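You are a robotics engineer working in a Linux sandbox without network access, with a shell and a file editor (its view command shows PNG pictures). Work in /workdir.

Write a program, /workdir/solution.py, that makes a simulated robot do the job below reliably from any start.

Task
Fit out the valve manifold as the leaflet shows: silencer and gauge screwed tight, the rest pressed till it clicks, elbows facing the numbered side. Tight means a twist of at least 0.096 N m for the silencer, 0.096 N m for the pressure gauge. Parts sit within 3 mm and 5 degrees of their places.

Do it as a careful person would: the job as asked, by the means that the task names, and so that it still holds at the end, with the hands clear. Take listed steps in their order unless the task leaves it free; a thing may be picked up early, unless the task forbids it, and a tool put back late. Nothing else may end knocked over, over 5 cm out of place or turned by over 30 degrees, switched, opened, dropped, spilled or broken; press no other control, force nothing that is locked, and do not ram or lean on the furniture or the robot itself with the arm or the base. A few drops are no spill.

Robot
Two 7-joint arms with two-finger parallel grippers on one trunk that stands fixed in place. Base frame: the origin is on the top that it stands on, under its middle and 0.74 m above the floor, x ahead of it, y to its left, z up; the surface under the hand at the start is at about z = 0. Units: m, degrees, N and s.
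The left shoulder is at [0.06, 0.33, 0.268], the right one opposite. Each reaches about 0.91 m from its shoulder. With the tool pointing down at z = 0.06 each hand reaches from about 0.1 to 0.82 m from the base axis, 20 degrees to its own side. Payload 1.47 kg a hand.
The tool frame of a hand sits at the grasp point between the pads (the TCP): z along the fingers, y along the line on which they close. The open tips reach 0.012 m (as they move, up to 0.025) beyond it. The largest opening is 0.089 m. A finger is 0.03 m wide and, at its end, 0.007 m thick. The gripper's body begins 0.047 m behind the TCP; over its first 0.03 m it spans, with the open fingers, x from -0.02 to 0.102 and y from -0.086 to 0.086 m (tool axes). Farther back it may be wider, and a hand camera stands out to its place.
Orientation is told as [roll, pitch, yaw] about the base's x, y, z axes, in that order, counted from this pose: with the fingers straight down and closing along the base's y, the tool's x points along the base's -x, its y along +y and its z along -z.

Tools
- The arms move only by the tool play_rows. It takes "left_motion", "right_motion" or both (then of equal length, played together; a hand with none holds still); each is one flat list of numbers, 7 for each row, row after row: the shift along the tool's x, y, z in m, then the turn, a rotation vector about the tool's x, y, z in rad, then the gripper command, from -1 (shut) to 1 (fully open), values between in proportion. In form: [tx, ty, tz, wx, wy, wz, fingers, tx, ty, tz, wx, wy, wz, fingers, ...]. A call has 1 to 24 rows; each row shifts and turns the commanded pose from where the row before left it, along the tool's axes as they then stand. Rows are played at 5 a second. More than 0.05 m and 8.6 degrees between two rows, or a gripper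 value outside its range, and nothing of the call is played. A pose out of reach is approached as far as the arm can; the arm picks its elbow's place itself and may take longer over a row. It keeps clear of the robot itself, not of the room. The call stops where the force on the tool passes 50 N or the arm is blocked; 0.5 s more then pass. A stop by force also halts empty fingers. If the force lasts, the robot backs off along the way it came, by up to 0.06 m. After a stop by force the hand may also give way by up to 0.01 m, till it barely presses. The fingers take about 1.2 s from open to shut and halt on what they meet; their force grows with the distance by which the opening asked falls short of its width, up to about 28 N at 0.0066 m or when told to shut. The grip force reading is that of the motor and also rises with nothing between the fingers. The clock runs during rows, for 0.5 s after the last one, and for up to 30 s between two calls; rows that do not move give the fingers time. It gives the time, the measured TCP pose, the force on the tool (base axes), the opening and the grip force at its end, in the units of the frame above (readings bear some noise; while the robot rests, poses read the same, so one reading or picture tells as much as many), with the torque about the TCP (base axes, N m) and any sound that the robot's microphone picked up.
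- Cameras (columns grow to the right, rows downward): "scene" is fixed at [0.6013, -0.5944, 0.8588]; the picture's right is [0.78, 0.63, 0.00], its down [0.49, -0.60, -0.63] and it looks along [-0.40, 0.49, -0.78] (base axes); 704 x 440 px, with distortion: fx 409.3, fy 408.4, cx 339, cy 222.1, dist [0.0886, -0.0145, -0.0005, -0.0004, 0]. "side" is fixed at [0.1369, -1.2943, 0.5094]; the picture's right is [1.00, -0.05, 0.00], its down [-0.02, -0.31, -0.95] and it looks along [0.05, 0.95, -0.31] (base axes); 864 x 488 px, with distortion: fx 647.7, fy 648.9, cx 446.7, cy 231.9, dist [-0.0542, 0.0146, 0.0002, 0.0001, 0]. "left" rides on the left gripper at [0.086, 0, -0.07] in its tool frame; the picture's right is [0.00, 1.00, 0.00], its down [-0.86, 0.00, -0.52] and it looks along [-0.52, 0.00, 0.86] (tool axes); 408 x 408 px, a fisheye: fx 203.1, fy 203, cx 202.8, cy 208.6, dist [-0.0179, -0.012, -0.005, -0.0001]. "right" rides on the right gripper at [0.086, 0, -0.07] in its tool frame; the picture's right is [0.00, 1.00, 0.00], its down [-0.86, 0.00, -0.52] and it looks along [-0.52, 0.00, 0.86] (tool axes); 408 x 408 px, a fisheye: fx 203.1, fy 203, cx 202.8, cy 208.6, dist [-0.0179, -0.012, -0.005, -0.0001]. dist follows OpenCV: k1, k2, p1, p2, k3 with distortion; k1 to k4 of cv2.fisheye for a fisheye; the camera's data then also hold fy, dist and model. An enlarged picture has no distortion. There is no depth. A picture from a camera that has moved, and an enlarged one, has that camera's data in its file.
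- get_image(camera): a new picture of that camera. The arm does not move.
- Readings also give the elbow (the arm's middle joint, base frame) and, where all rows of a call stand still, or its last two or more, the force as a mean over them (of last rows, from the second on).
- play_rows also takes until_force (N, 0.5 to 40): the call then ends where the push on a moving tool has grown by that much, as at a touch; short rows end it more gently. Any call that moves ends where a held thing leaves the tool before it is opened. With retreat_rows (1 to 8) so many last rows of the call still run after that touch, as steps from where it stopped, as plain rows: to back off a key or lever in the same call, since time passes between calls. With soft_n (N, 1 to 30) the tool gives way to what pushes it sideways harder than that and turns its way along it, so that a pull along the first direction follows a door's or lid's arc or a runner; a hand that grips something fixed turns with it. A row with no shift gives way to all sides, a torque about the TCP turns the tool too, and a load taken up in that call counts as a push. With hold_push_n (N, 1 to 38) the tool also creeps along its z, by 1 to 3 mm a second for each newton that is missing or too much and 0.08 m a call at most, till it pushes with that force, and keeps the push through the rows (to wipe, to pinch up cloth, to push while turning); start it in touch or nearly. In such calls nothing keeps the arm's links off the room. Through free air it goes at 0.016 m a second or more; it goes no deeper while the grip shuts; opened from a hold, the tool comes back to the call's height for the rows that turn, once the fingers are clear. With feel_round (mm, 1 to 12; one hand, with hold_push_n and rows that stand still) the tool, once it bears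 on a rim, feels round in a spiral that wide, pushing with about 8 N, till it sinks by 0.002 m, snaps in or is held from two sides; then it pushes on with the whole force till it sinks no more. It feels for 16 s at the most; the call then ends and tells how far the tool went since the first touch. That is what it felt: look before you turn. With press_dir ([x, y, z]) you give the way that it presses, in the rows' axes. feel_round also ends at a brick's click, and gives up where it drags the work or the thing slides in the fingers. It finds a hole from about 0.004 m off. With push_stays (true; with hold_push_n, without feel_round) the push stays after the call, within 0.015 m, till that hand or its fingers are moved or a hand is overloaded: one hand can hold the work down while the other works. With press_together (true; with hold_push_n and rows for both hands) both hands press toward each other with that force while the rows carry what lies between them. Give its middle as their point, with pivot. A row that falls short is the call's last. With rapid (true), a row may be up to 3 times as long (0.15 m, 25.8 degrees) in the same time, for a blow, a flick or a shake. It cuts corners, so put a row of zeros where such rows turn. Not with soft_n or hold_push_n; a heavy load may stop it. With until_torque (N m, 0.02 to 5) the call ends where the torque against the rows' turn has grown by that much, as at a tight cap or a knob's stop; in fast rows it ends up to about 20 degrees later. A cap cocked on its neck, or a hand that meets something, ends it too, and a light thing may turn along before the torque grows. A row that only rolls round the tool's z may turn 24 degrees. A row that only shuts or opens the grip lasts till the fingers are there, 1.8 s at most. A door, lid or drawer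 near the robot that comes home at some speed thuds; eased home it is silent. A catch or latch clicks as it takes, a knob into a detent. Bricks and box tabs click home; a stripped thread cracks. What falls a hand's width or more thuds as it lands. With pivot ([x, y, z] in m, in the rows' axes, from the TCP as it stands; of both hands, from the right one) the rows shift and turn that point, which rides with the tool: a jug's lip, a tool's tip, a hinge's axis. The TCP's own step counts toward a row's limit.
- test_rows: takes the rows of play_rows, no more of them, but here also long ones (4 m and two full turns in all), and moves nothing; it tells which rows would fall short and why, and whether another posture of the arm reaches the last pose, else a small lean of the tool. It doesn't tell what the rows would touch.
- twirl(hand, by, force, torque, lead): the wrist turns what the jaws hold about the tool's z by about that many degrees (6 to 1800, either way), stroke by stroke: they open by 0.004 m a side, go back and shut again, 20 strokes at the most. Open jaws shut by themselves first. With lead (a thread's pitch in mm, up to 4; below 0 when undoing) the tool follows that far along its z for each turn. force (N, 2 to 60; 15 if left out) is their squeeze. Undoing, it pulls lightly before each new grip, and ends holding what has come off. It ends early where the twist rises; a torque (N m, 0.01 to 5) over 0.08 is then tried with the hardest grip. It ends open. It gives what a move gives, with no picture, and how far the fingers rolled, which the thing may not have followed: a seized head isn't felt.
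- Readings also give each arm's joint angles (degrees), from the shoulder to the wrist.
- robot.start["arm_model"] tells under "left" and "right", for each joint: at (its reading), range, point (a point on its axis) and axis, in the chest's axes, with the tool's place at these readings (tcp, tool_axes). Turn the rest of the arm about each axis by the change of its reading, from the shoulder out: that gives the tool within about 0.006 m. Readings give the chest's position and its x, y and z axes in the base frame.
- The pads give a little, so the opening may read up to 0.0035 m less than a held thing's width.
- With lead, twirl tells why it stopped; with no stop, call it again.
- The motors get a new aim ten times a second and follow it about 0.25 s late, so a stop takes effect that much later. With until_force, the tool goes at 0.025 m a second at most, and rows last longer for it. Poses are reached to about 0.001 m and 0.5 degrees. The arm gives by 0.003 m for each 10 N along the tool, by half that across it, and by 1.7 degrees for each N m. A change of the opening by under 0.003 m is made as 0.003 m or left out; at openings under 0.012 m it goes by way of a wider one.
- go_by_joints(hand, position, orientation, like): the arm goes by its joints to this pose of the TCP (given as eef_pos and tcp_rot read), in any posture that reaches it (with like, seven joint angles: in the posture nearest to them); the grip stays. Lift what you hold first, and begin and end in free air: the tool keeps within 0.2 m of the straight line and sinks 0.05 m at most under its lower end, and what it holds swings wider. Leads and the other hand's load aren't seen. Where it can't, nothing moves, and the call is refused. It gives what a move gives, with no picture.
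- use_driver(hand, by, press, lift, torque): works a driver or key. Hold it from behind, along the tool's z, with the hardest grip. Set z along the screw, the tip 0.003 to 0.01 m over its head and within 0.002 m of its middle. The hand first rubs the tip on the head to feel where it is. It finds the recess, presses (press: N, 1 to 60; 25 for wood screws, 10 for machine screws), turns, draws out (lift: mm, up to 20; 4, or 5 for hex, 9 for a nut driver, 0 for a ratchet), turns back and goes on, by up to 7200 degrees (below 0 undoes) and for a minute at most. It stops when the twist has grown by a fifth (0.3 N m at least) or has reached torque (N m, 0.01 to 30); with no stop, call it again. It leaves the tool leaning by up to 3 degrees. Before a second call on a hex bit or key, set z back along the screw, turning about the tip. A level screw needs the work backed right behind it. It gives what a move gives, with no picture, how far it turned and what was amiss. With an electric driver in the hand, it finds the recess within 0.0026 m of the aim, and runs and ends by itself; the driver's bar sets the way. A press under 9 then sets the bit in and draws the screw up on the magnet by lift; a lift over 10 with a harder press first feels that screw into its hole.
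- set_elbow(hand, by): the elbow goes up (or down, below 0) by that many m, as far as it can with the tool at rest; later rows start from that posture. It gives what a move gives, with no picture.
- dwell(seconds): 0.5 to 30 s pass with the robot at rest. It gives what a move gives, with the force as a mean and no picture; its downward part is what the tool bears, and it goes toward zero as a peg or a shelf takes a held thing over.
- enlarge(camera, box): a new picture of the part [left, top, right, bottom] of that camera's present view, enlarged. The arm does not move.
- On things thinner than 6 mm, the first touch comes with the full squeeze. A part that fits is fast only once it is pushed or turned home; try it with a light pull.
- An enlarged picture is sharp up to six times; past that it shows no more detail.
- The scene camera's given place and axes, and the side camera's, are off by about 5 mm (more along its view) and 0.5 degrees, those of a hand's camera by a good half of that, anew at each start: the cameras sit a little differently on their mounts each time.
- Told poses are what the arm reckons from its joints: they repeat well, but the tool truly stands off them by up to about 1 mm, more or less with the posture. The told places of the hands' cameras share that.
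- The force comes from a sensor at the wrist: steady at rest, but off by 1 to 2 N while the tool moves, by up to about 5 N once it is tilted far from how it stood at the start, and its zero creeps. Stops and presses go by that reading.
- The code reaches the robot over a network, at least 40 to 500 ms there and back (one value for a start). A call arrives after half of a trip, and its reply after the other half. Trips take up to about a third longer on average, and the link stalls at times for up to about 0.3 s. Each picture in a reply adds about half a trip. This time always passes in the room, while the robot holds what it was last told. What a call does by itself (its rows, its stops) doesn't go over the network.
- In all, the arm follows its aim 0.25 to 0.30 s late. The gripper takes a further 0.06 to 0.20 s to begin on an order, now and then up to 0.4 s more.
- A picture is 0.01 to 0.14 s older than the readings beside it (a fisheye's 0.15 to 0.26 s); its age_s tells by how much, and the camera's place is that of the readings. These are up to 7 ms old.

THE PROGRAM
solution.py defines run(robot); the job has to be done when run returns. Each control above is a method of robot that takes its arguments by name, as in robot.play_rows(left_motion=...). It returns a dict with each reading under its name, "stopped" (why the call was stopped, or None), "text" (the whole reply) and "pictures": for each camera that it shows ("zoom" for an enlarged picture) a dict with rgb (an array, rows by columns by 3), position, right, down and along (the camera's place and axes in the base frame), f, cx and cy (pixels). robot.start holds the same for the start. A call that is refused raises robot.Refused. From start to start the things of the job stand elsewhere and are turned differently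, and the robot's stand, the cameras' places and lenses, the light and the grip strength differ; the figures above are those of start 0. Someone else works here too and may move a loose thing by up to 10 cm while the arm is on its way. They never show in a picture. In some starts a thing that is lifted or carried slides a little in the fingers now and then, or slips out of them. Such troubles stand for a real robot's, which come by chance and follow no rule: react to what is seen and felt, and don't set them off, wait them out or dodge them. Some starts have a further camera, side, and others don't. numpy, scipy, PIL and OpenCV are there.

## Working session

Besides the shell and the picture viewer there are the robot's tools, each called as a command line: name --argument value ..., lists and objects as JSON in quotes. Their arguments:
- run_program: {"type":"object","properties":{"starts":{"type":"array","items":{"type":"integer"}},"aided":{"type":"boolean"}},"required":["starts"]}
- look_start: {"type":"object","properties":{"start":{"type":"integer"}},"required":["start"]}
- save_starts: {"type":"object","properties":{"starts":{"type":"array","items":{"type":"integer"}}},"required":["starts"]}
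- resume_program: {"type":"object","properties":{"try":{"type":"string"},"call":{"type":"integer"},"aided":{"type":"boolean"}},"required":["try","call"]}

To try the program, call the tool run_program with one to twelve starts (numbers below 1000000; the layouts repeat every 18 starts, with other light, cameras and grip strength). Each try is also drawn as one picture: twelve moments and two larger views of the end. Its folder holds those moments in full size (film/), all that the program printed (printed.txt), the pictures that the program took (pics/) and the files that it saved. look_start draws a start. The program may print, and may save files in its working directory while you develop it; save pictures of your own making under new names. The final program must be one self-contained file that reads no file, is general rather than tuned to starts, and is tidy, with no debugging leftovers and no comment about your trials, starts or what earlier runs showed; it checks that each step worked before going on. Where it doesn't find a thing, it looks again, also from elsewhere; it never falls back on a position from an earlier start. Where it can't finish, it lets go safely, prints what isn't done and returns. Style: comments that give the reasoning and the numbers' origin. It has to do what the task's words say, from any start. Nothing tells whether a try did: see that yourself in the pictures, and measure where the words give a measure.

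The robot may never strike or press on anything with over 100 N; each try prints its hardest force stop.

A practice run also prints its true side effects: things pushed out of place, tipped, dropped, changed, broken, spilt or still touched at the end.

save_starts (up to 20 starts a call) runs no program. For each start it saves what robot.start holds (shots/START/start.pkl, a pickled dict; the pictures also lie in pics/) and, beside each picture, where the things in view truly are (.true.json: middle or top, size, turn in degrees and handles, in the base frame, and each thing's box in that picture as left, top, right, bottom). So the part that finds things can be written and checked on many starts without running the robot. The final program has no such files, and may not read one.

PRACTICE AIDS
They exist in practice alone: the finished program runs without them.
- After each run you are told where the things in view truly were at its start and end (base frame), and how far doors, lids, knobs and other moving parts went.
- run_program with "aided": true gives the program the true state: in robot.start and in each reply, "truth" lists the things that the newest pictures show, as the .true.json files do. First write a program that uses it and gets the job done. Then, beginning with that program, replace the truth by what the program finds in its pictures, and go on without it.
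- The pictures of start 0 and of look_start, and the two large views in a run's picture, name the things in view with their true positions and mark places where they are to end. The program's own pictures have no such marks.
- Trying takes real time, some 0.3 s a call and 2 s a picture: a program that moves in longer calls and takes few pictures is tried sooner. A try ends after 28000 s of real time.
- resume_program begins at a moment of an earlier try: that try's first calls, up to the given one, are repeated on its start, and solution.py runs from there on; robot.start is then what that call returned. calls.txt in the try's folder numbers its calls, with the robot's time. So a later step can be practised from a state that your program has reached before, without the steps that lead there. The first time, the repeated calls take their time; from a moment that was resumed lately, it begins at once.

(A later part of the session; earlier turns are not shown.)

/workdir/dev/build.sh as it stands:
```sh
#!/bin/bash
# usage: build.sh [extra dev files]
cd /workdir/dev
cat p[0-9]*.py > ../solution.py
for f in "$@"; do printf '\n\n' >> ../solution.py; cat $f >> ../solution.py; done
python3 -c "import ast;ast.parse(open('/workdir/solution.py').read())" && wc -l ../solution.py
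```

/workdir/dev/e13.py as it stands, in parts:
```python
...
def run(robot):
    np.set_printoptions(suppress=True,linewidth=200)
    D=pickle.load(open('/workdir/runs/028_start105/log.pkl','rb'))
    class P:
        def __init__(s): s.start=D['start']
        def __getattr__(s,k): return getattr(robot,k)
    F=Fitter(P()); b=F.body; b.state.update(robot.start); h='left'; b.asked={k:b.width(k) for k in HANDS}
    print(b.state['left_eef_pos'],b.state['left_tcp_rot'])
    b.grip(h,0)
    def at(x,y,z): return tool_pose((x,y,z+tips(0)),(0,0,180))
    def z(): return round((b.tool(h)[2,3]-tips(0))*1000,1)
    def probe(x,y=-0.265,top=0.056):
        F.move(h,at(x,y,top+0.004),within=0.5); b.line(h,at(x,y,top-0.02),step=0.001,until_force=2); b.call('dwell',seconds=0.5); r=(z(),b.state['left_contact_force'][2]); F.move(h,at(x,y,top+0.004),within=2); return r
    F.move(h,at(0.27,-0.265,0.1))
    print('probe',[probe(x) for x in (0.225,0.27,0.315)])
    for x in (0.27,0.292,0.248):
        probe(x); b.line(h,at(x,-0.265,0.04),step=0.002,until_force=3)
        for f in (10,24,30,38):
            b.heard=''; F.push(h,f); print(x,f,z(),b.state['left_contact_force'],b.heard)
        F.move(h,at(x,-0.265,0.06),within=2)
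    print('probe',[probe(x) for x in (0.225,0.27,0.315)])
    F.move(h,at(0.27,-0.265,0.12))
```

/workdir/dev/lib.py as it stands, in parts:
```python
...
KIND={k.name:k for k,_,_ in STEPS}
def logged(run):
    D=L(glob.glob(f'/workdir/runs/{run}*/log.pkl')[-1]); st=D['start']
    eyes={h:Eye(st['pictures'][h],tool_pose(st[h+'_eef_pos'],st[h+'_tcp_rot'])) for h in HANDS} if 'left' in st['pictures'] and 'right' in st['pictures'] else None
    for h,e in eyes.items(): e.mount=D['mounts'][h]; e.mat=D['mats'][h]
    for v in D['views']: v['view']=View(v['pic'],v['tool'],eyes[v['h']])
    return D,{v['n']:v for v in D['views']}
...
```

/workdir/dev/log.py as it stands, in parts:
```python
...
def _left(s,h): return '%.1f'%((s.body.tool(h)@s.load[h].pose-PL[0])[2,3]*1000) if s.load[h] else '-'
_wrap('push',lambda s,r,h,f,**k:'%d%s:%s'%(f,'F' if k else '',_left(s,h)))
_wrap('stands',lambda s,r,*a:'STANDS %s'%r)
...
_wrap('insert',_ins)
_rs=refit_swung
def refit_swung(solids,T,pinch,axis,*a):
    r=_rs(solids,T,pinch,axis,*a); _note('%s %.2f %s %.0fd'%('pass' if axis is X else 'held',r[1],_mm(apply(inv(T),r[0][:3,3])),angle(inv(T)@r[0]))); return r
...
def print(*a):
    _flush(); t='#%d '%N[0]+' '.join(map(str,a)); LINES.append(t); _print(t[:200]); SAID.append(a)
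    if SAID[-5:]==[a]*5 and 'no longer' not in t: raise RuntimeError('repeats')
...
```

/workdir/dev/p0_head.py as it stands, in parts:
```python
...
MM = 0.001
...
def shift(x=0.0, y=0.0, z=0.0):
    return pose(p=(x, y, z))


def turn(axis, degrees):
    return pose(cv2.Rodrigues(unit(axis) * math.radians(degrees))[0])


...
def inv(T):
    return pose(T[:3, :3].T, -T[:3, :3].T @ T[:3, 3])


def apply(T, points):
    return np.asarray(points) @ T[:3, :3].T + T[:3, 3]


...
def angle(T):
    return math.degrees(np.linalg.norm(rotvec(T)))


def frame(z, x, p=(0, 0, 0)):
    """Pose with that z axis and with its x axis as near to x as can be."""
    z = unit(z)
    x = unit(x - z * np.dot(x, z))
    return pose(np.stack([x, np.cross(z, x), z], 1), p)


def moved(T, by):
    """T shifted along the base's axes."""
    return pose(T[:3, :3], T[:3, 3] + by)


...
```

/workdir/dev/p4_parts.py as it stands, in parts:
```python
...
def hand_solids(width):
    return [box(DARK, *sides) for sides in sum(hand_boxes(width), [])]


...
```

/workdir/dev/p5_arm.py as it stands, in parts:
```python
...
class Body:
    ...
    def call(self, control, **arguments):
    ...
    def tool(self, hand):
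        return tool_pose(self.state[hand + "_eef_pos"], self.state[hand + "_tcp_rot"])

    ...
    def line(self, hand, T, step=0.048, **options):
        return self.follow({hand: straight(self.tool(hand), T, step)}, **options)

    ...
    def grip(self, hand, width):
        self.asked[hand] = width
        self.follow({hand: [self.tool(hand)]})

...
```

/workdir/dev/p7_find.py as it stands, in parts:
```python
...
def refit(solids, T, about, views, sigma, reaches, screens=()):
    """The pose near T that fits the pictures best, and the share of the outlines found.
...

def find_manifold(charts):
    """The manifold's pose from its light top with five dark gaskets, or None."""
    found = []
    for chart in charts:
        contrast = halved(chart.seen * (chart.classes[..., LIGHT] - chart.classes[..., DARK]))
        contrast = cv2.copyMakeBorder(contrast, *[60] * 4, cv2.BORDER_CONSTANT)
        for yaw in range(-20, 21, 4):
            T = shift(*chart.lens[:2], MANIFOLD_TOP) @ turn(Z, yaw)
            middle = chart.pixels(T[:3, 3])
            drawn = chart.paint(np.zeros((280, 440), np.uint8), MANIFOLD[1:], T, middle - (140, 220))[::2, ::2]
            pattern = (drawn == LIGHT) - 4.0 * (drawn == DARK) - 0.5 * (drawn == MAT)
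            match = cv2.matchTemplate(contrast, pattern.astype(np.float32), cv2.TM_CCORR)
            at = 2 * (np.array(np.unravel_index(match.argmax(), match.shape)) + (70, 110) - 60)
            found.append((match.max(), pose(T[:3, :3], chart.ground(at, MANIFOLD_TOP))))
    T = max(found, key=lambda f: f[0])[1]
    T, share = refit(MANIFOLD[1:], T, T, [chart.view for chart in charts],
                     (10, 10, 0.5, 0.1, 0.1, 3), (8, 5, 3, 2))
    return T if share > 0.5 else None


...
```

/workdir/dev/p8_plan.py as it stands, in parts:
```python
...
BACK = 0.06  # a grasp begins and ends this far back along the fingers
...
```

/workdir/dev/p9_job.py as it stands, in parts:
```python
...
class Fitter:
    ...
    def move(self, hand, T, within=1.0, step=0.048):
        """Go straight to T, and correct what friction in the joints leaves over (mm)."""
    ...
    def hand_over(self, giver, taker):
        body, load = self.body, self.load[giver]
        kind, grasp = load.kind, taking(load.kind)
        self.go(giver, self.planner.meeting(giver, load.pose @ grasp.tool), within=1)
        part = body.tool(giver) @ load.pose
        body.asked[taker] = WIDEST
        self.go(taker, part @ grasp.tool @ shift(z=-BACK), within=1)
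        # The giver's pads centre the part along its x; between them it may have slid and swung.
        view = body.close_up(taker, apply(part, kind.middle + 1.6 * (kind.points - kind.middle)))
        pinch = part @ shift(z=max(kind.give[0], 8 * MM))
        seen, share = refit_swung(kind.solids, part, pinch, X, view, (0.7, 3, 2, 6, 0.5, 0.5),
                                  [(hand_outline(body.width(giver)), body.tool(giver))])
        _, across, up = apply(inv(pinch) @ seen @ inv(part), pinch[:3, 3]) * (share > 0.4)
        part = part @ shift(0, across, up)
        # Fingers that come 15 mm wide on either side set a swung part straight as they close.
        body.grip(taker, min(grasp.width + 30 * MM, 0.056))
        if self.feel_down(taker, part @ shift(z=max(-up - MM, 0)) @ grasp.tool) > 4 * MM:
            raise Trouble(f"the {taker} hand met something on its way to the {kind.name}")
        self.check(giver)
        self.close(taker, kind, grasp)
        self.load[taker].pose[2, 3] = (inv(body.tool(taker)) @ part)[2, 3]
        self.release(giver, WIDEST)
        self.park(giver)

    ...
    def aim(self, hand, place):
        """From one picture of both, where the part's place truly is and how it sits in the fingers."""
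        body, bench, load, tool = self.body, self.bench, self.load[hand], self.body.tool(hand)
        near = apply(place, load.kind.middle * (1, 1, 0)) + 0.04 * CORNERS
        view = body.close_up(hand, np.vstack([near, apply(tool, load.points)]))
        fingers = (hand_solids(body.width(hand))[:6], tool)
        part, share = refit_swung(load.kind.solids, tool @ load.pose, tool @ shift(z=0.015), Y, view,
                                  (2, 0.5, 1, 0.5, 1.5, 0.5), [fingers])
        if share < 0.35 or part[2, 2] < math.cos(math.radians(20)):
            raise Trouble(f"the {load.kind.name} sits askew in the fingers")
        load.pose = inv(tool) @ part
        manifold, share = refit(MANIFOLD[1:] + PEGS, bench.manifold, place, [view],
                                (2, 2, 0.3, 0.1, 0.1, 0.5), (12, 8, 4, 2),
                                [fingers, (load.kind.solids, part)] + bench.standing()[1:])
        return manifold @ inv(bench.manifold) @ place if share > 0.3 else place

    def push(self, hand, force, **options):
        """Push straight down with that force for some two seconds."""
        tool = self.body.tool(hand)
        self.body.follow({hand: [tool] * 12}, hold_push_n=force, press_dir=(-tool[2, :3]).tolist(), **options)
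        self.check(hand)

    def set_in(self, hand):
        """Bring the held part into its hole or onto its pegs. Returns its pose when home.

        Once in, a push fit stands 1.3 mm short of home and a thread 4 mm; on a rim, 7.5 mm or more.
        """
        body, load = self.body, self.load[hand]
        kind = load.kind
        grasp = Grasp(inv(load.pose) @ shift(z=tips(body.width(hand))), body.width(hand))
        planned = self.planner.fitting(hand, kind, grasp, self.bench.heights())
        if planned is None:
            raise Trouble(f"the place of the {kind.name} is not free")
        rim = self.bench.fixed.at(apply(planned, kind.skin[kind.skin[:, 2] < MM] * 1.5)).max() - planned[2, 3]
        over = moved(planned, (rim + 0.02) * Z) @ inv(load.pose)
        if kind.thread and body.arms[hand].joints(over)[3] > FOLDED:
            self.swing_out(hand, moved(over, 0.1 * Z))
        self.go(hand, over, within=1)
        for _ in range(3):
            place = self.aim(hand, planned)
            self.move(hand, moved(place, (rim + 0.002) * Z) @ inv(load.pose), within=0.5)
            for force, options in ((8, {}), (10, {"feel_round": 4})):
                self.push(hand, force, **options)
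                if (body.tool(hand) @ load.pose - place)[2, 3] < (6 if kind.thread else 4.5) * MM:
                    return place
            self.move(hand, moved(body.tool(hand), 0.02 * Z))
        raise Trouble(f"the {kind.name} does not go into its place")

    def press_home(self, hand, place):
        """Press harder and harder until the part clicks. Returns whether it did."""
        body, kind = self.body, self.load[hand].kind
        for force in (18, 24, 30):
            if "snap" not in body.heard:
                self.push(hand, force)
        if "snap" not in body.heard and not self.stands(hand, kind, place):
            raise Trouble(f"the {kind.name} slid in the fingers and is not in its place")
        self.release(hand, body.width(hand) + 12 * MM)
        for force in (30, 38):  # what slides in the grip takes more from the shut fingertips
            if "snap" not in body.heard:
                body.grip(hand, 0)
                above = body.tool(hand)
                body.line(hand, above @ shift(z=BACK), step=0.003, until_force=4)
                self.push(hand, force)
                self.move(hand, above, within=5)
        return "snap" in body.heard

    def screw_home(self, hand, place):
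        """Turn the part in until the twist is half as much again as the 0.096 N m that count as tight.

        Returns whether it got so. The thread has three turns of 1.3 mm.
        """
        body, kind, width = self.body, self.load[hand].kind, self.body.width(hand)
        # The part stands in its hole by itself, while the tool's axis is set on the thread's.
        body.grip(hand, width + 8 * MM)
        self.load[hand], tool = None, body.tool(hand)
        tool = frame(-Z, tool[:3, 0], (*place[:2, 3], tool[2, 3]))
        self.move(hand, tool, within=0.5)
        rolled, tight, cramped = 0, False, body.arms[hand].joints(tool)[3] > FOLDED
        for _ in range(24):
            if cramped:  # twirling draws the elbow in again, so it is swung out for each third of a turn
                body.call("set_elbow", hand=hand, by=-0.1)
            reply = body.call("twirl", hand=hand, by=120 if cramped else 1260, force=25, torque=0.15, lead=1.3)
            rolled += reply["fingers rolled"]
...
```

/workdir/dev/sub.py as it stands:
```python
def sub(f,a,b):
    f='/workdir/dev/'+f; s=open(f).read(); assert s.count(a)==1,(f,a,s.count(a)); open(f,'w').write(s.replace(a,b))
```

```bash
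cd /workdir/dev; sed -n 196,208p ../runs/028_start105/calls.txt | tr '\n' ';'; python3 - <<'E'
s=open('e13.py').read()
a=s.index("    b.grip(h,0)")
s=s[:a]+'''    b.asked[h]=0.010
    def say(t): print(t,(np.array(b.state['left_eef_pos'])*1000).round(1),b.state['left_tcp_rot'],b.state['left_contact_force'],b.state['left_torque'],b.heard,(b.state['stopped'] or '')[:60])
    T=b.tool(h); say('start')
    for seq in ([(8,{}),(8,{'soft_n':2})],[(8,{'soft_n':1}),(8,{'soft_n':1})],[(8,{}),(10,{'feel_round':4}),(10,{'soft_n':2}),(18,{'soft_n':3}),(24,{'soft_n':3}),(3,{})]):
        for f,opt in seq:
            b.heard=''; F.push(h,f,**opt); say('push %d %s'%(f,list(opt.values())))
        if f==8: F.move(h,moved(T,0.01*Z),within=1); F.move(h,T,within=0.5); say('back')
'''
open('e15.py','w').write(s)
E
./build.sh e15.py
```

```text
196 473.9 s play_rows;197 474.0 s enlarge;198 475.2 s play_rows;199 476.1 s play_rows;200 477.0 s play_rows;201 480.1 s play_rows;202 486.7 s play_rows;203 487.6 s play_rows;204 488.5 s play_rows;205 489.4 s play_rows;206 489.5 s enlarge;207 490.7 s play_rows;208 491.8 s play_rows;1670 ../solution.py
```

resume_program --try "028_start105" --call 200

```text
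start 105: the program ran to its end; ended at 521 s after 19 calls; force stops 0; side effects: island valve is still touched; picture: runs/031_start105/film.png
truly, at the start (base frame, m): solenoid valve middle [0.358, 0.247, 0.01], turned 33.0 degrees; solenoid valve middle [0.396, -0.139, 0.01], turned -18.0 degrees; solenoid valve middle [0.283, 0.128, 0.01], turned -68.0 degrees; blanking plate middle [0.24, 0.015, 0.009], turned 89.0 degrees; solenoid valve middle [0.495, 0.053, 0.01], turned -67.0 degrees; elbow fitting middle [0.306, -0.726, 0.007], turned 67.0 degrees; elbow fitting middle [0.339, -0.295, 0.007], turned 159.0 degrees; elbow fitting middle [0.054, -0.507, 0.007], turned -175.0 degrees; elbow fitting middle [0.191, -0.42, 0.014], turned 166.0 degrees; port stopper middle [0.146, -0.593, 0.007], turned -109.0 degrees; pressure gauge middle [0.368, -0.471, 0.016], turned 178.0 degrees; silencer middle [0.374, -0.408, 0.008], turned -165.0 degrees; leaflet middle [0.607, -0.313, 0.133], turned -98.0 degrees
truly, at the end (base frame, m): solenoid valve middle [0.27, -0.22, 0.055], turned -90.0 degrees; solenoid valve middle [0.27, -0.174, 0.056], turned -89.0 degrees; solenoid valve middle [0.27, -0.13, 0.055], turned -90.0 degrees; blanking plate middle [0.24, 0.015, 0.009], turned 89.0 degrees; solenoid valve middle [0.27, -0.31, 0.055], turned -91.0 degrees; elbow fitting middle [0.306, -0.726, 0.007], turned 67.0 degrees; elbow fitting middle [0.339, -0.295, 0.007], turned 159.0 degrees; elbow fitting middle [0.054, -0.507, 0.007], turned -175.0 degrees; elbow fitting middle [0.191, -0.42, 0.014], turned 166.0 degrees; port stopper middle [0.146, -0.593, 0.007], turned -109.0 degrees; pressure gauge middle [0.368, -0.471, 0.016],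 turned 178.0 degrees; silencer middle [0.374, -0.408, 0.008], turned -165.0 degrees; leaflet middle [0.607, -0.313, 0.133], turned -98.0 degrees; supply carton middle [0.675, -0.73, 0.05], turned -94.0 degrees
[0.2604, -0.3099, 0.0764] [-0.1, -0.6, 179.5]
start [ 260.4 -309.9   76.4] [-0.1, -0.6, 179.5] [-0.3, 0.2, -0.5] [-0.03, -0.01, 0.0]  
push 8 [] [ 260.5 -310.2   71. ] [-0.1, -0.4, 179.7] [-1.7, 3.9, 6.5] [0.1, -0.08, 0.1]  
push 8 [2] [ 260.6 -309.8   70.8] [0.6, -0.5, 179.7] [-0.8, 2.4, 7.2] [0.05, -0.07, -0.01]  
back [ 259.7 -309.5   76.3] [0.0, -0.7, 179.7] [0.0, 0.3, -0.6] [-0.03, 0.04, 0.0]  
push 8 [1] [ 260.5 -310.    71.1] [0.3, -0.4, 179.8] [-0.1, 0.4, 6.6] [-0.05, -0.03, -0.01]  
push 8 [1] [ 260.4 -310.1   70.9] [0.3, -0.3, 179.9] [-0.3, 0.4, 6.6] [-0.03, -0.09, 0.02]  
back [ 260.2 -309.6   76.1] [-0.1, -1.0, 179.4] [-0.2, 0.0, -0.7] [0.0, 0.0, -0.01]  
push 8 [] [ 260.7 -310.1   72. ] [-0.2, -0.6, 179.7] [-2.2, 5.0, 7.9] [0.13, -0.17, 0.13]  
push 10 [4] [ 260.7 -309.7   71.1] [0.1, -0.7, 179.1] [-0.7, 0.8, 1.6] [0.05, -0.03, 0.04]  stopped in row 12 (left hand): it sank and bears again, or i
push 10 [2] [ 260.4 -309.7   70.7] [0.3, -0.4, 179.3] [-1.5, 1.7, 9.5] [0.06, -0.09, 0.01]  
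push 18 [3] [ 260.3 -309.7   68.6] [0.7, 0.0, 179.5] [-1.4, 3.7, 17.2] [0.11, -0.2, 0.1]  
push 24 [3] [ 260.  -309.4   65.1] [1.0, 0.0, 179.5] [-0.4, 0.4, 22.2] [0.16, -0.09, 0.07] snap 
push 3 [] [ 260.  -309.2   65.2] [1.1, 0.0, 179.3] [3.3, -11.1, 1.5] [-0.29, -0.17, 0.02]
```

```bash
cd /workdir/dev; python3 - <<'E'
from sub import sub
s=open('p7_find.py').read()
a=s.index('def refit_swung'); b=s.index('def find_manifold')
s=s[:a]+'''def refit_held(solids, T, pinch, axis, view, sigma, screens):
    """Refit a held part; where that goes badly, also as if it had slid down or swung between the pads."""
    best = (T, 0.0)
    for swing, slide in itertools.product((0, 8, -8, 16, -16, 25, -25), (0, 5 * MM)):
        if best[1] < 0.65:
            found, guessed = pinch @ turn(axis, swing) @ inv(pinch) @ moved(T, -slide * Z), bool(swing or slide)
            for _ in range(3 if guessed else 1):  # a repeated fit forgets its guess
                found, share = refit(solids, found, pinch, [view], sigma, (16, 10, 6, 3, 2), screens)
            best = max(best, (found, share - 0.08 * guessed), key=lambda result: result[1])
    return best


'''+s[b:]
open('p7_find.py','w').write(s)
for f in ('p9_job.py','log.py'):
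    s=open(f).read().replace('refit_swung','refit_held'); open(f,'w').write(s)
sub('p9_job.py','''(0.7, 3, 2, 6, 0.5, 0.5),
                                  [(hand''','''(0.7, 3, 2, 6, 0.5, 0.5),
                                 [(hand''')
sub('p9_job.py','''Y, view,
                                  (2, 0.5, 1, 0.5, 1.5, 0.5), [fingers])
        if share < 0.35 or part[2, 2] < math.cos(math.radians(20)):''','''Y, view,
                                 (2, 0.5, 1, 0.5, 1.5, 0.5), [fingers])
        if share < 0.35 or (inv(load.pose) @ inv(tool) @ part)[2, 2] < math.cos(math.radians(7)):''')
sub('p9_job.py','''        """Push straight down with that force for some two seconds."""
''','''        """Push straight down with that force, which is reached in two seconds and outlasts the call.

        A stretched arm bends sideways under its own push, with up to half that force, unless it is soft.
        """
''')
sub('p9_job.py','''        Once in, a push fit stands 1.3 mm short of home and a thread 4 mm; on a rim, 7.5 mm or more.
''','''        Once in, a fitting stands 1.3 mm short of home, a thread 4 mm and a valve up to 6 mm; on a rim, 8 or more.
''')
sub('p9_job.py',"< (6 if kind.thread else 4.5) * MM:","< 6 * MM:")
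sub('p9_job.py','''                self.push(hand, force)
        if "snap" not in body.heard and not''','''                self.push(hand, force, soft_n=3)
        self.push(hand, 3, soft_n=3)
        if "snap" not in body.heard and not''')
sub('p9_job.py','''        for force in (30, 38):  # what slides in the grip takes more from the shut fingertips
            if "snap" not in body.heard:
                body.grip(hand, 0)
                above = body.tool(hand)
                body.line(hand, above @ shift(z=BACK), step=0.003, until_force=4)
                self.push(hand, force)
                self.move(hand, above, within=5)
''','''        above = frame(-Z, body.tool(hand)[:3, 0], apply(place, (kind.take[0], 0, 0.09)))
        for force in (30, 38):  # what slides or tilts in the grip is pressed by the shut fingertips
            if "snap" not in body.heard:
                body.grip(hand, 0)
                self.move(hand, above)
                body.line(hand, above @ shift(z=BACK), step=0.003, until_force=4)
                self.push(hand, force, soft_n=3)
                self.move(hand, above, within=5)
''')
sub('p9_job.py','''        body.grip(hand, width + 8 * MM)
        self.load[hand], tool''','''        self.push(hand, 3, soft_n=3)
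        body.grip(hand, width + 8 * MM)
        self.load[hand], tool''')
sub('log.py',"'F' if k else ''","'F' if 'feel_round' in k else ''")
E
cat > t_held.py <<'E'
exec(open('/workdir/dev/lib.py').read())
np.set_printoptions(suppress=True,linewidth=150)
for f in [f for pat in sys.argv[1:] for f in sorted(glob.glob('/workdir/runs/%s*/log.pkl'%pat))]:
  run=f.split('/')[-2]; D,V=logged(run); out=[]; t=time.time()
  for v in D['views']:
    if v['who']!='aim': continue
    h=v['h']; w=v['view']; tool=v['tool']; name,lp=v['load'][h]; k=KIND[name]
    fingers=(hand_solids(v['w'][h])[:6],tool); pinch=tool@shift(z=0.015)
    p,sh=refit_held(k.solids,tool@lp,pinch,Y,w,(2,0.5,1,0.5,1.5,0.5),[fingers])
    d=inv(pinch)@p@inv(tool@lp)@pinch
    if sh<0.68 or angle(d)>2: out.append('#%d %s %.2f %s %.0fd'%(v['n'],name[:3],sh,(d[:3,3]*1000).round(1),angle(d)))
  print(run,'%.0fs'%(time.time()-t),'; '.join(out))
E
python3 t_held.py 021 024_start83 024_start87 026 028_start10[257]
```

```text
021_start72 2s #160 blu 0.91 [-1.3 -0.   2. ] 2d; #331 elb 0.68 [-0.7  0.   0.7] 0d; #481 sto 0.60 [-0.1  0.  -0.1] 0d; #643 gau 0.64 [-0.3  0.1  1.1] 2d
024_start83 0s 
024_start87 1s #617 sto 0.64 [0.4 0.3 0.3] 1d
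026_start46 1s #100 gau 0.63 [-0.9  0.2  1. ] 2d
026_start47 1s #94 gau 0.58 [-0.5 -0.   1.5] 2d
026_start86 3s #84 gau 0.49 [-0.7  0.1  1.2] 2d
026_start87 0s 
028_start102 0s #273 elb 0.67 [-1.2  0.1  1.3] 0d; #372 elb 0.68 [-0.8  0.1  1.5] 0d
028_start105 0s #56 blu 0.82 [-1.2  0.   2.1] 3d; #288 bla 0.66 [0.7 0.1 3.8] 4d
028_start107 0s #269 elb 0.67 [0.2 0.1 2.3] 0d
```

```bash
cd /workdir/dev; ./build.sh log.py
```

```text
1749 ../solution.py
```

run_program --starts '[123,92,97,98]'

```text
start 123: the program ran to its end; ended at 1745 s after 694 calls; force stops 0; side effects: none; picture: runs/032_start123/film.png
truly, at the start (base frame, m): solenoid valve middle [0.359, 0.246, 0.01], turned 33.0 degrees; solenoid valve middle [0.395, -0.14, 0.01], turned -18.0 degrees; solenoid valve middle [0.283, 0.128, 0.01], turned -68.0 degrees; blanking plate middle [0.24, 0.015, 0.009], turned 89.0 degrees; solenoid valve middle [0.495, 0.052, 0.01], turned -67.0 degrees; elbow fitting middle [0.306, -0.727, 0.007], turned 67.0 degrees; elbow fitting middle [0.339, -0.295, 0.007], turned 159.0 degrees; elbow fitting middle [0.054, -0.507, 0.007], turned -175.0 degrees; elbow fitting middle [0.19, -0.42, 0.014], turned 166.0 degrees; port stopper middle [0.146, -0.593, 0.007], turned -109.0 degrees; pressure gauge middle [0.367, -0.471, 0.016], turned 178.0 degrees; silencer middle [0.374, -0.408, 0.008], turned -165.0 degrees; leaflet middle [0.607, -0.313, 0.133], turned -98.0 degrees
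truly, at the end (base frame, m): solenoid valve middle [0.27, -0.22, 0.055], turned -90.0 degrees; solenoid valve middle [0.27, -0.174, 0.056], turned -90.0 degrees; solenoid valve middle [0.27, -0.13, 0.055], turned -90.0 degrees; blanking plate middle [0.27, -0.265, 0.041], turned -90.0 degrees; solenoid valve middle [0.27, -0.31, 0.055], turned -90.0 degrees; elbow fitting middle [0.198, -0.219, 0.044], turned -92.0 degrees; elbow fitting middle [0.197, -0.175, 0.044], turned -90.0 degrees; elbow fitting middle [0.197, -0.13, 0.044], turned -90.0 degrees; elbow fitting middle [0.197, -0.31, 0.044], turned -90.0 degrees; port stopper middle [0.205, -0.265, 0.04], turned -91.0 degrees; pressure gauge middle [0.25, -0.072, 0.044], turned -96.0 degrees; silencer middle [0.25, -0.368, 0.046], turned -116.0 degrees; undrilled tube middle [0.34, 0.8, 0.03], turned -90.0 degrees; undrilled tube middle [0.4, 0.8, 0.03], turned -90.0 degrees; supply carton middle [0.675, -0.73, 0.05], turned -94.0 degrees; supply carton middle [0.675, 0.64, 0.05], turned -94.0 degrees
#354 elbow in port 5: the elbow is no longer in the left hand
#534 silencer in the right-hand hole: go_by_joints was refused: it found no way there; nothing moved
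#535 silencer in the right-hand hole: the silencer is no longer in the right hand
#694 All parts are fitted.
#694 cpu 157

start 92: the program ran to its end; ended at 1912 s after 750 calls; force stops 0; side effects: none; picture: runs/032_start92/film.png
truly, at the start (base frame, m): solenoid valve middle [0.4, 0.194, 0.01], turned 55.0 degrees; solenoid valve middle [0.293, 0.196, 0.01], turned -38.0 degrees; solenoid valve middle [0.415, 0.101, 0.01], turned 47.0 degrees; blanking plate middle [0.32, 0.404, 0.009], turned -72.0 degrees; solenoid valve middle [0.191, 0.255, 0.01], turned -147.0 degrees; elbow fitting middle [0.42, -0.538, 0.007], turned 75.0 degrees; elbow fitting middle [0.239, -0.274, 0.007], turned -150.0 degrees; elbow fitting middle [0.455, -0.379, 0.007], turned -62.0 degrees; elbow fitting middle [0.244, -0.56, 0.007], turned -25.0 degrees; port stopper middle [0.411, -0.095, 0.007], turned -89.0 degrees; pressure gauge middle [0.358, -0.552, 0.02], turned 12.0 degrees; silencer middle [0.395, -0.436, 0.008], turned -8.0 degrees; leaflet middle [0.624, -0.081, 0.133], turned -97.0 degrees
truly, at the end (base frame, m): solenoid valve middle [0.32, 0.02, 0.055], turned -90.0 degrees; solenoid valve middle [0.32, -0.027, 0.056], turned -90.0 degrees; solenoid valve middle [0.32, -0.07, 0.055], turned -90.0 degrees; blanking plate middle [0.32, -0.115, 0.041], turned -90.0 degrees; solenoid valve middle [0.32, -0.16, 0.055], turned -90.0 degrees; elbow fitting middle [0.247, 0.02, 0.044], turned -90.0 degrees; elbow fitting middle [0.247, -0.16, 0.044], turned -89.0 degrees; elbow fitting middle [0.247, -0.025, 0.045], turned -90.0 degrees; elbow fitting middle [0.247, -0.069, 0.044], turned -91.0 degrees; port stopper middle [0.255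, -0.115, 0.04], turned -75.0 degrees; pressure gauge middle [0.3, 0.078, 0.044], turned 18.0 degrees; silencer middle [0.3, -0.218, 0.046], turned -147.0 degrees; undrilled tube middle [0.39, 0.95, 0.03], turned -90.0 degrees; undrilled tube middle [0.45, 0.95, 0.03], turned -90.0 degrees
#102 red valve at station 2: the red valve sits askew in the fingers
#162 blue valve at station 3: the blue valve is no longer in the left hand
#196 blue valve at station 3: the blue valve is no longer in the left hand
#330 blanking plate at station 4: the blanking plate is no longer in the left hand
#368 blanking plate at station 4: the blanking plate is no longer in the left hand
#750 All parts are fitted.
#750 cpu 209

start 97: the program ran to its end; ended at 1495 s after 586 calls; force stops 0; side effects: none; picture: runs/032_start97/film.png
truly, at the start (base frame, m): solenoid valve middle [0.482, 0.311, 0.01], turned 123.0 degrees; solenoid valve middle [0.324, 0.255, 0.01], turned -57.0 degrees; solenoid valve middle [0.448, 0.084, 0.01], turned 50.0 degrees; blanking plate middle [0.4, 0.445, 0.009], turned -146.0 degrees; solenoid valve middle [0.105, 0.218, 0.01], turned -152.0 degrees; elbow fitting middle [0.183, -0.519, 0.007], turned -86.0 degrees; elbow fitting middle [0.346, -0.276, 0.01], turned -97.0 degrees; elbow fitting middle [0.482, -0.589, 0.007], turned 38.0 degrees; elbow fitting middle [0.517, -0.353, 0.007], turned -72.0 degrees; port stopper middle [0.148, -0.239, 0.007], turned 105.0 degrees; pressure gauge middle [0.215, -0.393, 0.02], turned -105.0 degrees; silencer middle [0.438, -0.193, 0.008], turned -46.0 degrees; leaflet middle [0.638, 0.028, 0.133], turned -96.0 degrees
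truly, at the end (base frame, m): solenoid valve middle [0.32, -0.07, 0.055], turned -90.0 degrees; solenoid valve middle [0.32, -0.025, 0.055], turned -90.0 degrees; solenoid valve middle [0.32, 0.02, 0.055], turned -90.0 degrees; blanking plate middle [0.32, -0.115, 0.041], turned -90.0 degrees; solenoid valve middle [0.32, -0.16, 0.055], turned -90.0 degrees; elbow fitting middle [0.248, -0.16, 0.044], turned -89.0 degrees; elbow fitting middle [0.248, -0.07, 0.044], turned -89.0 degrees; elbow fitting middle [0.247, 0.02, 0.044], turned -90.0 degrees; elbow fitting middle [0.248, -0.025, 0.044], turned -89.0 degrees; port stopper middle [0.255, -0.115, 0.04], turned -101.0 degrees; pressure gauge middle [0.3, 0.078, 0.044], turned -93.0 degrees; silencer middle [0.3, -0.218, 0.046], turned -177.0 degrees; undrilled tube middle [0.39, 0.95, 0.03], turned -90.0 degrees; undrilled tube middle [0.45, 0.95, 0.03], turned -90.0 degrees
#179 green valve at station 5: the fingers met something on their way to the green valve
#586 All parts are fitted.
#586 cpu 151

start 98: the program ran to its end; ended at 1591 s after 611 calls; force stops 0; side effects: none; picture: runs/032_start98/film.png
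truly, at the start (base frame, m): solenoid valve middle [0.41, 0.197, 0.01], turned 72.0 degrees; solenoid valve middle [0.259, 0.22, 0.01], turned 158.0 degrees; solenoid valve middle [0.364, 0.335, 0.01], turned -144.0 degrees; blanking plate middle [0.521, 0.422, 0.009], turned -55.0 degrees; solenoid valve middle [0.441, -0.035, 0.01], turned 159.0 degrees; elbow fitting middle [0.201, -0.055, 0.007], turned 151.0 degrees; elbow fitting middle [0.474, -0.434, 0.007], turned 117.0 degrees; elbow fitting middle [0.17, -0.365, 0.007], turned 60.0 degrees; elbow fitting middle [0.428, -0.2, 0.007], turned 134.0 degrees; port stopper middle [0.224, -0.303, 0.007], turned -73.0 degrees; pressure gauge middle [0.293, -0.559, 0.02], turned -90.0 degrees; silencer middle [0.338, -0.288, 0.008], turned -95.0 degrees; leaflet middle [0.602, -0.174, 0.133], turned -91.0 degrees
truly, at the end (base frame, m): solenoid valve middle [0.32, 0.02, 0.055], turned -90.0 degrees; solenoid valve middle [0.32, -0.025, 0.055], turned -90.0 degrees; solenoid valve middle [0.32, -0.07, 0.055], turned -90.0 degrees; blanking plate middle [0.32, -0.115, 0.041], turned -90.0 degrees; solenoid valve middle [0.32, -0.16, 0.055], turned -90.0 degrees; elbow fitting middle [0.247, -0.025, 0.045], turned -89.0 degrees; elbow fitting middle [0.248, -0.16, 0.044], turned -89.0 degrees; elbow fitting middle [0.247, 0.02, 0.044], turned -90.0 degrees; elbow fitting middle [0.248, -0.07, 0.044], turned -90.0 degrees; port stopper middle [0.255, -0.115, 0.04], turned 105.0 degrees; pressure gauge middle [0.3, 0.078, 0.044], turned -85.0 degrees; silencer middle [0.3, -0.218, 0.046], turned -173.0 degrees; undrilled tube middle [0.39, 0.95, 0.03], turned -90.0 degrees; undrilled tube middle [0.45, 0.95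, 0.03], turned -90.0 degrees
#306 elbow in port 3: the elbow is no longer in the right hand
#451 stopper in port 4: the stopper is no longer in the right hand
#611 All parts are fitted.
#611 cpu 180
```

```bash
cd /workdir; for s in 123 92; do echo == $s; grep -v "Not done\|cpu\|enough" runs/032_start$s/trace.txt | sed 's/SURVEY[^#]*/SV /' | cut -c1-700; done; grep -B1 -A1 "met some" runs/032_start97/trace.txt | cut -c1-500
```

```text
== 123
#27 SV #31 look l blu 282.7,128.3,9.6 0.74 w71.9/72.0 pass 0.84 -0.0,-0.8,-1.6 1d held 0.81 -0.1,0.1,-0.7 0d #56 seat -0.5,-0.0 8:4.9 18:2.5 [#62 snap] 24:-1.2 3:-1.3 ok r t=147
#67 look r red 395.5,-139.1,9.6 0.82 w71.9/72.0 pass 0.95 -0.8,-1.0,-1.5 1d held 0.87 -1.4,0.0,-0.9 0d #91 seat -0.4,-0.8 8:6.7 10F:3.3 18:1.3 [#98 snap] 24:0.7 3:0.7 ok l t=226
#103 look l blu 358.7,245.5,9.7 0.77 w71.9/72.0 pass 0.86 -0.1,-0.1,-1.9 1d held 0.79 -0.1,0.0,-0.9 1d #128 seat -0.0,-0.5 8:5.2 18:2.8 [#134 snap] 24:-1.0 3:-1.0 ok r t=300
#139 look r gre 494.2,53.8,9.7 0.85 w71.9/72.0 pass 0.83 -0.9,-0.5,-1.1 0d held 0.80 -0.4,0.0,-0.8 1d #164 seat -0.3,-0.7 8:5.6 18:3.2 [#170 snap] 24:-0.9 3:-0.8 ok l t=371
#176 look l bla 241.4,14.7,8.9 0.66 w20.1/20.0 held 0.77 -0.0,-0.1,-1.1 0d #185 seat -0.9,0.4 8:0.8 [#189 snap] 18:-0.6 3:-0.5 ok l t=411
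#199 look r elb 54.5,-507.8,7.0 0.54 w28.8/28.8 ASIDE #215 look r elb 419.9,-318.9,7.0 0.57 w8.1/8.0 pass 0.75 0.3,-0.5,0.3 1d held 0.77 -0.6,-0.0,-1.0 1d #239 seat -0.3,-0.2 8:1.9 18:1.7 [#245 snap] 24:0.7 3:0.6 ok l t=527
#253 look r elb 339.4,-295.0,7.0 0.68 w41.8/42.0 ASIDE #266 look r elb 380.6,-301.1,7.0 0.53 w8.1/8.0 pass 0.66 0.2,-0.3,0.1 1d held 0.70 -0.1,-0.1,-0.7 0d #287 seat -0.9,-1.0 8:14.8 10F:1.9 18:1.5 [#294 snap] 24:0.3 3:0.4 ok l t=631
#302 look r elb 306.0,-726.7,7.1 0.55 w8.1/8.0 pass 0.71 0.3,-0.9,-0.2 0d held 0.70 -0.5,-0.1,-0.3 0d #326 seat -2.0,-1.4 8:15.1 10F:1.8 18:1.5 [#333 snap] 24:0.3 3:0.3 ok l t=716
#342 look r elb 191.8,-420.9,7.1 0.38 #348 look l elb 193.1,-419.7,7.1 0.36
#354 elbow in port 5: the elbow is no longer in the left hand
#380 SV #386 look l elb 192.8,-430.5,7.0 0.49 [#387 row 3 (row 3: the arm would meet the robot's body; short by 0.005 m and 1.0 degrees)] w41.8/42.0 ASIDE #406 look r elb 378.7,-299.9,7.0 0.57 w8.1/8.0 pass 0.72 0.2,-1.3,-0.4 1d held 0.73 0.6,0.0,-1.2 1d #429 seat -0.3,-0.8 8:2.1 18:1.8 [#435 snap] 24:0.3 3:0.3 ok l t=975
#445 look r sto 146.7,-593.4,7.4 0.73 w8.1/8.0 pass 0.85 -0.3,-0.9,-0.9 1d held 0.80 -0.9,0.1,-0.0 1d #471 seat -0.3,-0.8 8:2.0 18:1.7 [#477 snap] 24:-3.0 3:-3.0 ok l t=1067
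#487 look r sil 374.9,-408.0,9.7 0.86 w19.5/16.8 ASIDE #507 look l sil 400.0,-280.0,9.7 0.66 w19.5/18.5 pass 0.87 0.0,0.7,-0.5 2d
#534 silencer in the right-hand hole: go_by_joints was refused: it found no way there; nothing moved
[#535 thud]
#535 silencer in the right-hand hole: the silencer is no longer in the right hand
#559 SV #563 look r sil 291.5,-381.8,41.6 0.83 w44.0/43.8 ASIDE #585 look l sil 379.3,-261.1,9.7 0.68 w19.5/18.5 pass 0.89 -0.2,-0.3,-0.2 2d held 0.83 -0.1,-0.1,-0.3 1d #612 seat 0.4,-0.4 8:5.5 3:5.5 [#618 ] [#619 120.0] [#620 ] [#621 120.0] [#622 ] [#623 120.0] [#624 ] [#625 120.0] [#626 ] [#627 120.0] [#628 ] [#629 120.0] [#630 ] [#631 120.0] [#632 ] [#633 120.0] [#634 ] [#635 120.0] [#636 ] [#637 the twist at the wrist rose to the torque asked for 62.0] ok r t=1563
#641 look r gau 367.4,-471.1,16.3 0.71 w39.1/39.6 ASIDE #657 look r gau 400.9,-416.1,19.7 0.42 w39.1/40.0 pass 0.86 0.0,-0.2,0.7 0d held 0.55 -1.2,-0.1,-0.7 2d #680 seat -0.2,-0.4 8:4.9 3:4.9 [#688 the twist at the wrist rose to the torque asked for 1058.0] ok l t=1735
#694 All parts are fitted.
== 92
#29 SV #34 look l blu 399.9,194.2,9.6 0.69 w72.5/72.0 pass 0.96 -0.7,0.1,-0.8 1d held 0.84 -1.5,0.0,0.3 0d #63 seat 0.0,0.4 8:5.8 18:2.6 [#69 snap] 24:-1.1 3:-1.1 ok r t=165
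#76 look l red 293.2,195.8,9.6 0.72 w72.0/72.0 pass 0.91 -1.0,0.0,-1.6 5d held 0.83 -2.2,-0.0,-4.2 7d
#102 red valve at station 2: the red valve sits askew in the fingers
#131 SV #133 look r red 452.0,0.1,22.9 0.55 #137 look l red 452.8,0.5,22.9 0.54 w19.9/20.0 held 0.89 -0.9,0.1,-0.8 0d #144 seat 0.4,0.8 8:5.8 18:2.5 [#149 snap] 24:-1.4 3:-1.4 ok l t=359
#155 look l blu 415.6,101.5,9.8 0.58 w45.9/46.2 ASIDE [#162 the held thing left the tool]
#162 blue valve at station 3: the blue valve is no longer in the left hand
#186 SV #190 look l blu 410.8,113.8,9.7 0.77 w45.9/46.1 ASIDE [#196 the held thing left the tool]
#196 blue valve at station 3: the blue valve is no longer in the left hand
#220 SV #225 look l blu 423.3,118.0,9.6 0.72 w72.5/72.0 pass 0.92 -0.8,0.1,-0.9 1d held 0.77 -1.0,-0.0,-0.2 0d #249 seat -0.1,0.5 8:5.9 18:2.2 [#255 snap] 24:-1.4 3:-1.3 ok r t=624
#261 look r gre 190.3,254.8,9.8 0.59 w45.9/46.2 ASIDE #275 look r gre 199.2,260.6,9.7 0.70 w72.0/72.0 pass 0.83 -0.5,-0.0,-1.6 3d held 0.76 -1.8,0.3,-1.3 1d #299 seat 0.3,0.3 8:6.3 10F:2.1 18:1.9 24:1.7 30:1.0 3:1.0 STANDS True [#315 snap] 30:- ok l t=762
#324 look l bla None #326 look l bla 320.0,403.8,8.9 0.63
#330 blanking plate at station 4: the blanking plate is no longer in the left hand
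#354 SV #358 look l bla 333.7,341.0,9.0 0.67 w19.9/20.0 [#368 the held thing left the tool]
#368 blanking plate at station 4: the blanking plate is no longer in the left hand
#396 SV #403 look r bla None #407 look l bla 471.0,22.7,9.8 0.45 w73.9/74.4 ASIDE #421 look l bla 460.0,20.1,9.7 0.57 w72.0/72.0 pass 1.00 -1.2,-1.2,-0.8 3d held 0.74 0.1,-0.0,-1.0 2d #446 seat 0.2,0.3 8:5.8 [#451 snap] 18:-1.0 3:-0.9 ok r t=1094
#456 look r elb 419.3,-537.9,7.1 0.47 w8.1/8.0 pass 0.78 0.3,0.6,-0.9 1d held 0.77 0.2,0.2,-0.2 1d #476 seat 0.7,0.7 8:13.5 10F:1.2 18:1.0 [#483 snap] 24:-0.3 3:-0.3 ok l t=1166
#491 look r elb 454.6,-379.1,7.0 0.50 w8.1/8.0 pass 0.72 0.5,-0.4,-1.4 1d held 0.70 0.0,0.2,0.2 1d #514 seat 0.5,0.7 8:1.0 18:0.7 [#520 snap] 24:-0.3 [#521 pop] 3:1.0 ok l t=1248
#528 look r elb 243.2,-559.4,7.0 0.53 w8.1/8.0 pass 0.75 0.3,0.3,-0.6 1d held 0.76 -0.3,0.2,-0.2 0d #552 seat 0.4,0.9 8:13.3 10F:1.1 18:0.9 [#559 snap] 24:-0.0 [#560 pop] 3:-0.1 [#561 snap] ok l t=1337
#566 look l elb 238.9,-273.7,7.0 0.59 w42.0/42.0 ASIDE #584 look l elb 159.4,-199.3,7.0 0.51 w8.1/8.0 pass 0.69 0.2,0.2,0.7 1d held 0.75 0.2,0.1,-0.5 1d #612 seat 0.3,0.2 8:1.4 18:1.4 [#618 snap] 24:0.1 [#619 pop] 3:-0.0 [#620 snap] ok r t=1470
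#623 look r sto 410.8,-95.3,7.4 0.76 w33.9/34.0 ASIDE #635 look r sto 441.8,-99.8,7.4 0.72 w8.1/8.0 pass 0.88 -0.1,-0.3,-0.6 0d held 0.80 -1.6,0.2,0.1 1d #656 seat 0.6,0.7 8:0.7 18:0.5 [#661 snap] 24:-1.4 3:-1.4 ok l t=1562
#668 look r sil 395.1,-436.1,9.6 0.90 w44.0/43.8 ASIDE #681 look r sil 459.8,-439.0,9.7 0.62 w19.6/18.5 pass 0.70 -0.0,-1.4,-0.0 6d held 0.71 0.5,0.4,-0.2 0d #709 seat 1.8,1.1 8:3.7 3:3.7 [#716 the twist at the wrist rose to the torque asked for 1069.0] ok l t=1749
#724 look r gau 357.7,-551.6,19.7 0.64 w39.2/40.0 held 0.59 -0.1,-0.1,-1.2 2d #734 seat -0.1,1.0 8:4.1 3:4.1 [#742 1030.0] [#743 the twist at the wrist rose to the torque asked for 30.0] ok r t=1899
#750 All parts are fitted.
#175 look r gre 103.9,218.9,9.8 0.73
#179 green valve at station 5: the fingers met something on their way to the green valve
#205 SURVEY gre0.5 bla0.3 bla0.3 sil0.8 bla0.5 gau0.5 elb0.5 sto0.7 elb0.6 elb0.5 elb0.6 #209 look r gre 103.8,219.0,9.8 0.70 w46.0/46.2 ASIDE #225 look r gre 200.8,241.4,9.6 0.69 w72.0/72.0 pass 0.82 -1.8,-0.2,-1.5 2d held 0.71 -1.7,0.3,-0.3 1d #246 seat -0.3,-0.7 8:5.9 18:2.1 [#252 snap] 24:-1.5 3:-1.4 ok l t=579
```

```bash
cd /workdir/dev; grep -c "pop" ../runs/0[23]*/trace.txt | grep -v ":0"; grep -ho "[^ ]* \[#[0-9]* [a-z ,]*pop[^o]*" ../runs/03*/trace.txt; cat > ax.py <<'E'
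import pickle,sys,glob,re
D=pickle.load(open(glob.glob('/workdir/runs/%s*/log.pkl'%sys.argv[1])[-1],'rb')); h={'l':'left','r':'right'}[sys.argv[2]]
for n,c,a,t in D['all']:
    if int(sys.argv[3])<=n<=int(sys.argv[4]):
        d=dict(l.split(': ',1) for l in t.split('\n') if ': ' in l)
        f=[v for k,v in d.items() if k.startswith(h+'_contact')]
        print(n,c[:6],{k[:6]:v for k,v in a.items() if k not in('press_dir','position','orientation','like','box','camera')} or '',d.get(h+'_eef_pos'),d.get(h+'_tcp_rot'),'F',*f,'T',d.get(h+'_torque'),'w',d.get(h+'_grip_width'),d.get('heard',''),[l[:90] for l in t.split('\n') if l.startswith('stopped')] or '',d.get(h+'_joint angles') if len(sys.argv)>5 else '')
E
python3 ax.py 032_start92 l 518 524 | sed 's/, /,/g'; python3 ax.py 032_start92 l 559 562| sed 's/, /,/g'; python3 ax.py 032_start92 l 302 317| sed 's/, /,/g'; python3 ax.py 032_start123 r 531 536 q| sed 's/, /,/g'
```

```text
../runs/032_start92/trace.txt:3
../runs/032_start98/trace.txt:1
24:-0.3 [#521 pop] 3:1.0 
24:-0.0 [#560 pop] 3:-0.1 [#561 snap] 
24:0.1 [#619 pop] 3:-0.0 [#620 snap] 
24:0.3 [#295 pop] 3:1.4 
518 play_r {'hold_p': 8} [0.2512,-0.0254,0.0684] [-0.1,-0.4,-179.7] F [0.3,2.6,5.9] T [-0.03,0.13,0.01] w 0.014   
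519 play_r {'hold_p': 18,'soft_n': 3} [0.2511,-0.0252,0.0681] [0.2,-0.1,-179.8] F [-0.1,1.3,17.1] T [-0.03,0.12,0.0] w 0.014   
520 play_r {'hold_p': 24,'soft_n': 3} [0.2508,-0.0248,0.0671] [0.2,-0.6,-179.6] F [1.2,1.9,22.1] T [-0.03,0.21,0.01] w 0.014 snap  
521 play_r {'hold_p': 3,'soft_n': 3} [0.2511,-0.0243,0.0684] [-0.1,-0.8,-179.7] F [0.5,-0.1,5.5] T [-0.08,0.08,0.0] w 0.014 pop  
522 play_r  [0.2511,-0.0244,0.0684] [-0.2,-0.9,-179.7] F [1.0,0.3,1.1] T [-0.04,0.13,0.0] w 0.026   
523 play_r  [0.2515,-0.0236,0.1265] [-0.1,-0.8,-179.6] F [1.0,0.4,1.1] T [-0.06,0.13,-0.01] w 0.026   
524 play_r  [0.3363,0.7349,0.2996] [0.1,0.3,89.8] F [1.0,0.3,1.2] T [-0.05,0.12,0.0] w 0.0885   
559 play_r {'hold_p': 24,'soft_n': 3} [0.2513,-0.0691,0.0679] [1.0,-0.3,-179.6] F [-0.2,1.7,24.7] T [0.14,0.19,0.12] w 0.014 snap  
560 play_r {'hold_p': 3,'soft_n': 3} [0.2508,-0.068,0.0678] [2.6,0.3,179.7] F [1.9,-2.8,1.3] T [-0.08,0.09,0.0] w 0.014 pop  
561 play_r  [0.2506,-0.0677,0.0675] [2.6,0.3,179.7] F [1.1,0.2,1.3] T [-0.01,0.14,0.0] w 0.026 snap  
562 play_r  [0.2504,-0.0653,0.1273] [2.7,0.4,179.8] F [0.5,0.2,1.1] T [-0.02,0.05,0.01] w 0.026   
302 play_r  [0.3102,-0.1608,0.0779] [-0.3,-1.2,179.9] F [0.3,0.5,-0.8] T [-0.05,0.06,0.01] w 0.0199   
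303 play_r {'hold_p': 8} [0.3096,-0.1612,0.0734] [-0.5,-0.8,-180.0] F [-3.2,4.3,6.8] T [0.06,-0.09,0.11] w 0.0199   
304 play_r {'hold_p': 10,'feel_r': 4} [0.3097,-0.1596,0.0692] [0.3,-0.7,-178.2] F [2.5,0.2,6.6] T [-0.01,0.05,-1.03] w 0.0204   
305 play_r {'hold_p': 18,'soft_n': 3} [0.3097,-0.1597,0.069] [0.1,-0.6,-178.2] F [0.4,3.2,18.3] T [0.06,-0.02,-1.0] w 0.0204   
306 play_r {'hold_p': 24,'soft_n': 3} [0.3096,-0.1596,0.0688] [0.4,-0.5,-178.1] F [-0.3,2.8,22.7] T [0.07,-0.07,-0.97] w 0.0204   
307 play_r {'hold_p': 30,'soft_n': 3} [0.3093,-0.1596,0.068] [0.7,-0.2,-178.0] F [0.8,1.9,27.7] T [0.04,-0.1,-0.91] w 0.0204   
308 play_r {'hold_p': 3,'soft_n': 3} [0.3092,-0.1594,0.068] [0.9,-0.2,-177.9] F [2.3,-3.2,1.0] T [-0.06,0.03,-0.79] w 0.0204   
309 enlarg  None None F T None w None   
310 play_r  [0.3091,-0.1593,0.0679] [0.8,-0.1,-178.7] F [0.5,0.5,0.2] T [-0.05,0.06,0.0] w 0.0325   
311 play_r  [0.3101,-0.1562,0.1264] [0.9,-0.6,-176.2] F [0.2,0.2,0.3] T [-0.01,0.02,0.01] w 0.0325   
312 play_r  [0.3099,-0.1564,0.1262] [0.8,-0.6,-176.2] F [0.4,0.4,0.0] T [-0.03,0.06,0.0] w 0.0   
313 play_r  [0.3077,-0.1608,0.1217] [0.1,0.1,-176.2] F [0.7,0.3,0.1] T [-0.03,0.1,0.01] w 0.0   
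314 play_r {'until_': 4} [0.3071,-0.1604,0.0877] [0.1,0.1,-176.1] F [0.1,0.8,0.8] T [-0.06,-0.01,0.0] w 0.0  ['stopped in row 14 (left hand): the force on the tool changed by as much as was asked; the '] 
315 play_r {'hold_p': 30,'soft_n': 3} [0.3077,-0.1611,0.0845] [-0.1,0.6,-176.3] F [-0.9,6.5,28.0] T [0.12,0.34,-0.03] w 0.0 snap  
316 play_r  [0.3042,-0.1557,0.104] [-0.6,0.0,-175.8] F [0.6,0.3,-0.1] T [-0.03,0.09,0.0] w 0.0   
317 play_r  [0.3077,-0.16,0.1216] [-0.1,-0.5,-176.3] F [0.4,0.6,0.0] T [-0.07,0.05,0.0] w 0.0   
531 go_by_ {'hand': 'left'} [0.4602,-0.0427,0.1087] [44.6,-0.4,-0.1] F [-0.6,-0.2,0.4] T [-0.03,-0.08,-0.02] w 0.0161   [-39.4,22.4,66.1,136.0,53.7,25.4,154.0]
532 play_r  [0.278,-0.3283,0.1864] [-7.6,-1.6,164.3] F [0.2,0.7,0.3] T [-0.12,0.01,0.01] w 0.0161   [-142.5,67.9,141.3,163.3,-29.1,77.3,41.6]
533 play_r  [0.2485,-0.3664,0.1961] [0.1,0.0,179.8] F [-0.1,0.7,0.1] T [-0.11,-0.04,0.01] w 0.0161   [-144.3,76.3,145.3,163.7,-33.7,89.9,26.7]
535 play_r  [0.3345,-0.7361,0.2989] [-0.2,0.2,-90.0] F [-0.3,0.8,0.4] T [-0.12,-0.07,0.0] w 0.0883 thud  [-116.4,72.9,118.0,96.3,-67.8,114.6,-100.9]
536 go_by_ {'hand': 'right'} [0.3352,-0.7342,0.3006] [-0.1,0.0,-90.1] F [-0.5,0.7,0.7] T [-0.11,-0.09,0.01] w 0.0883   [-59.6,1.9,4.0,102.7,-0.3,75.4,-145.5]
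```

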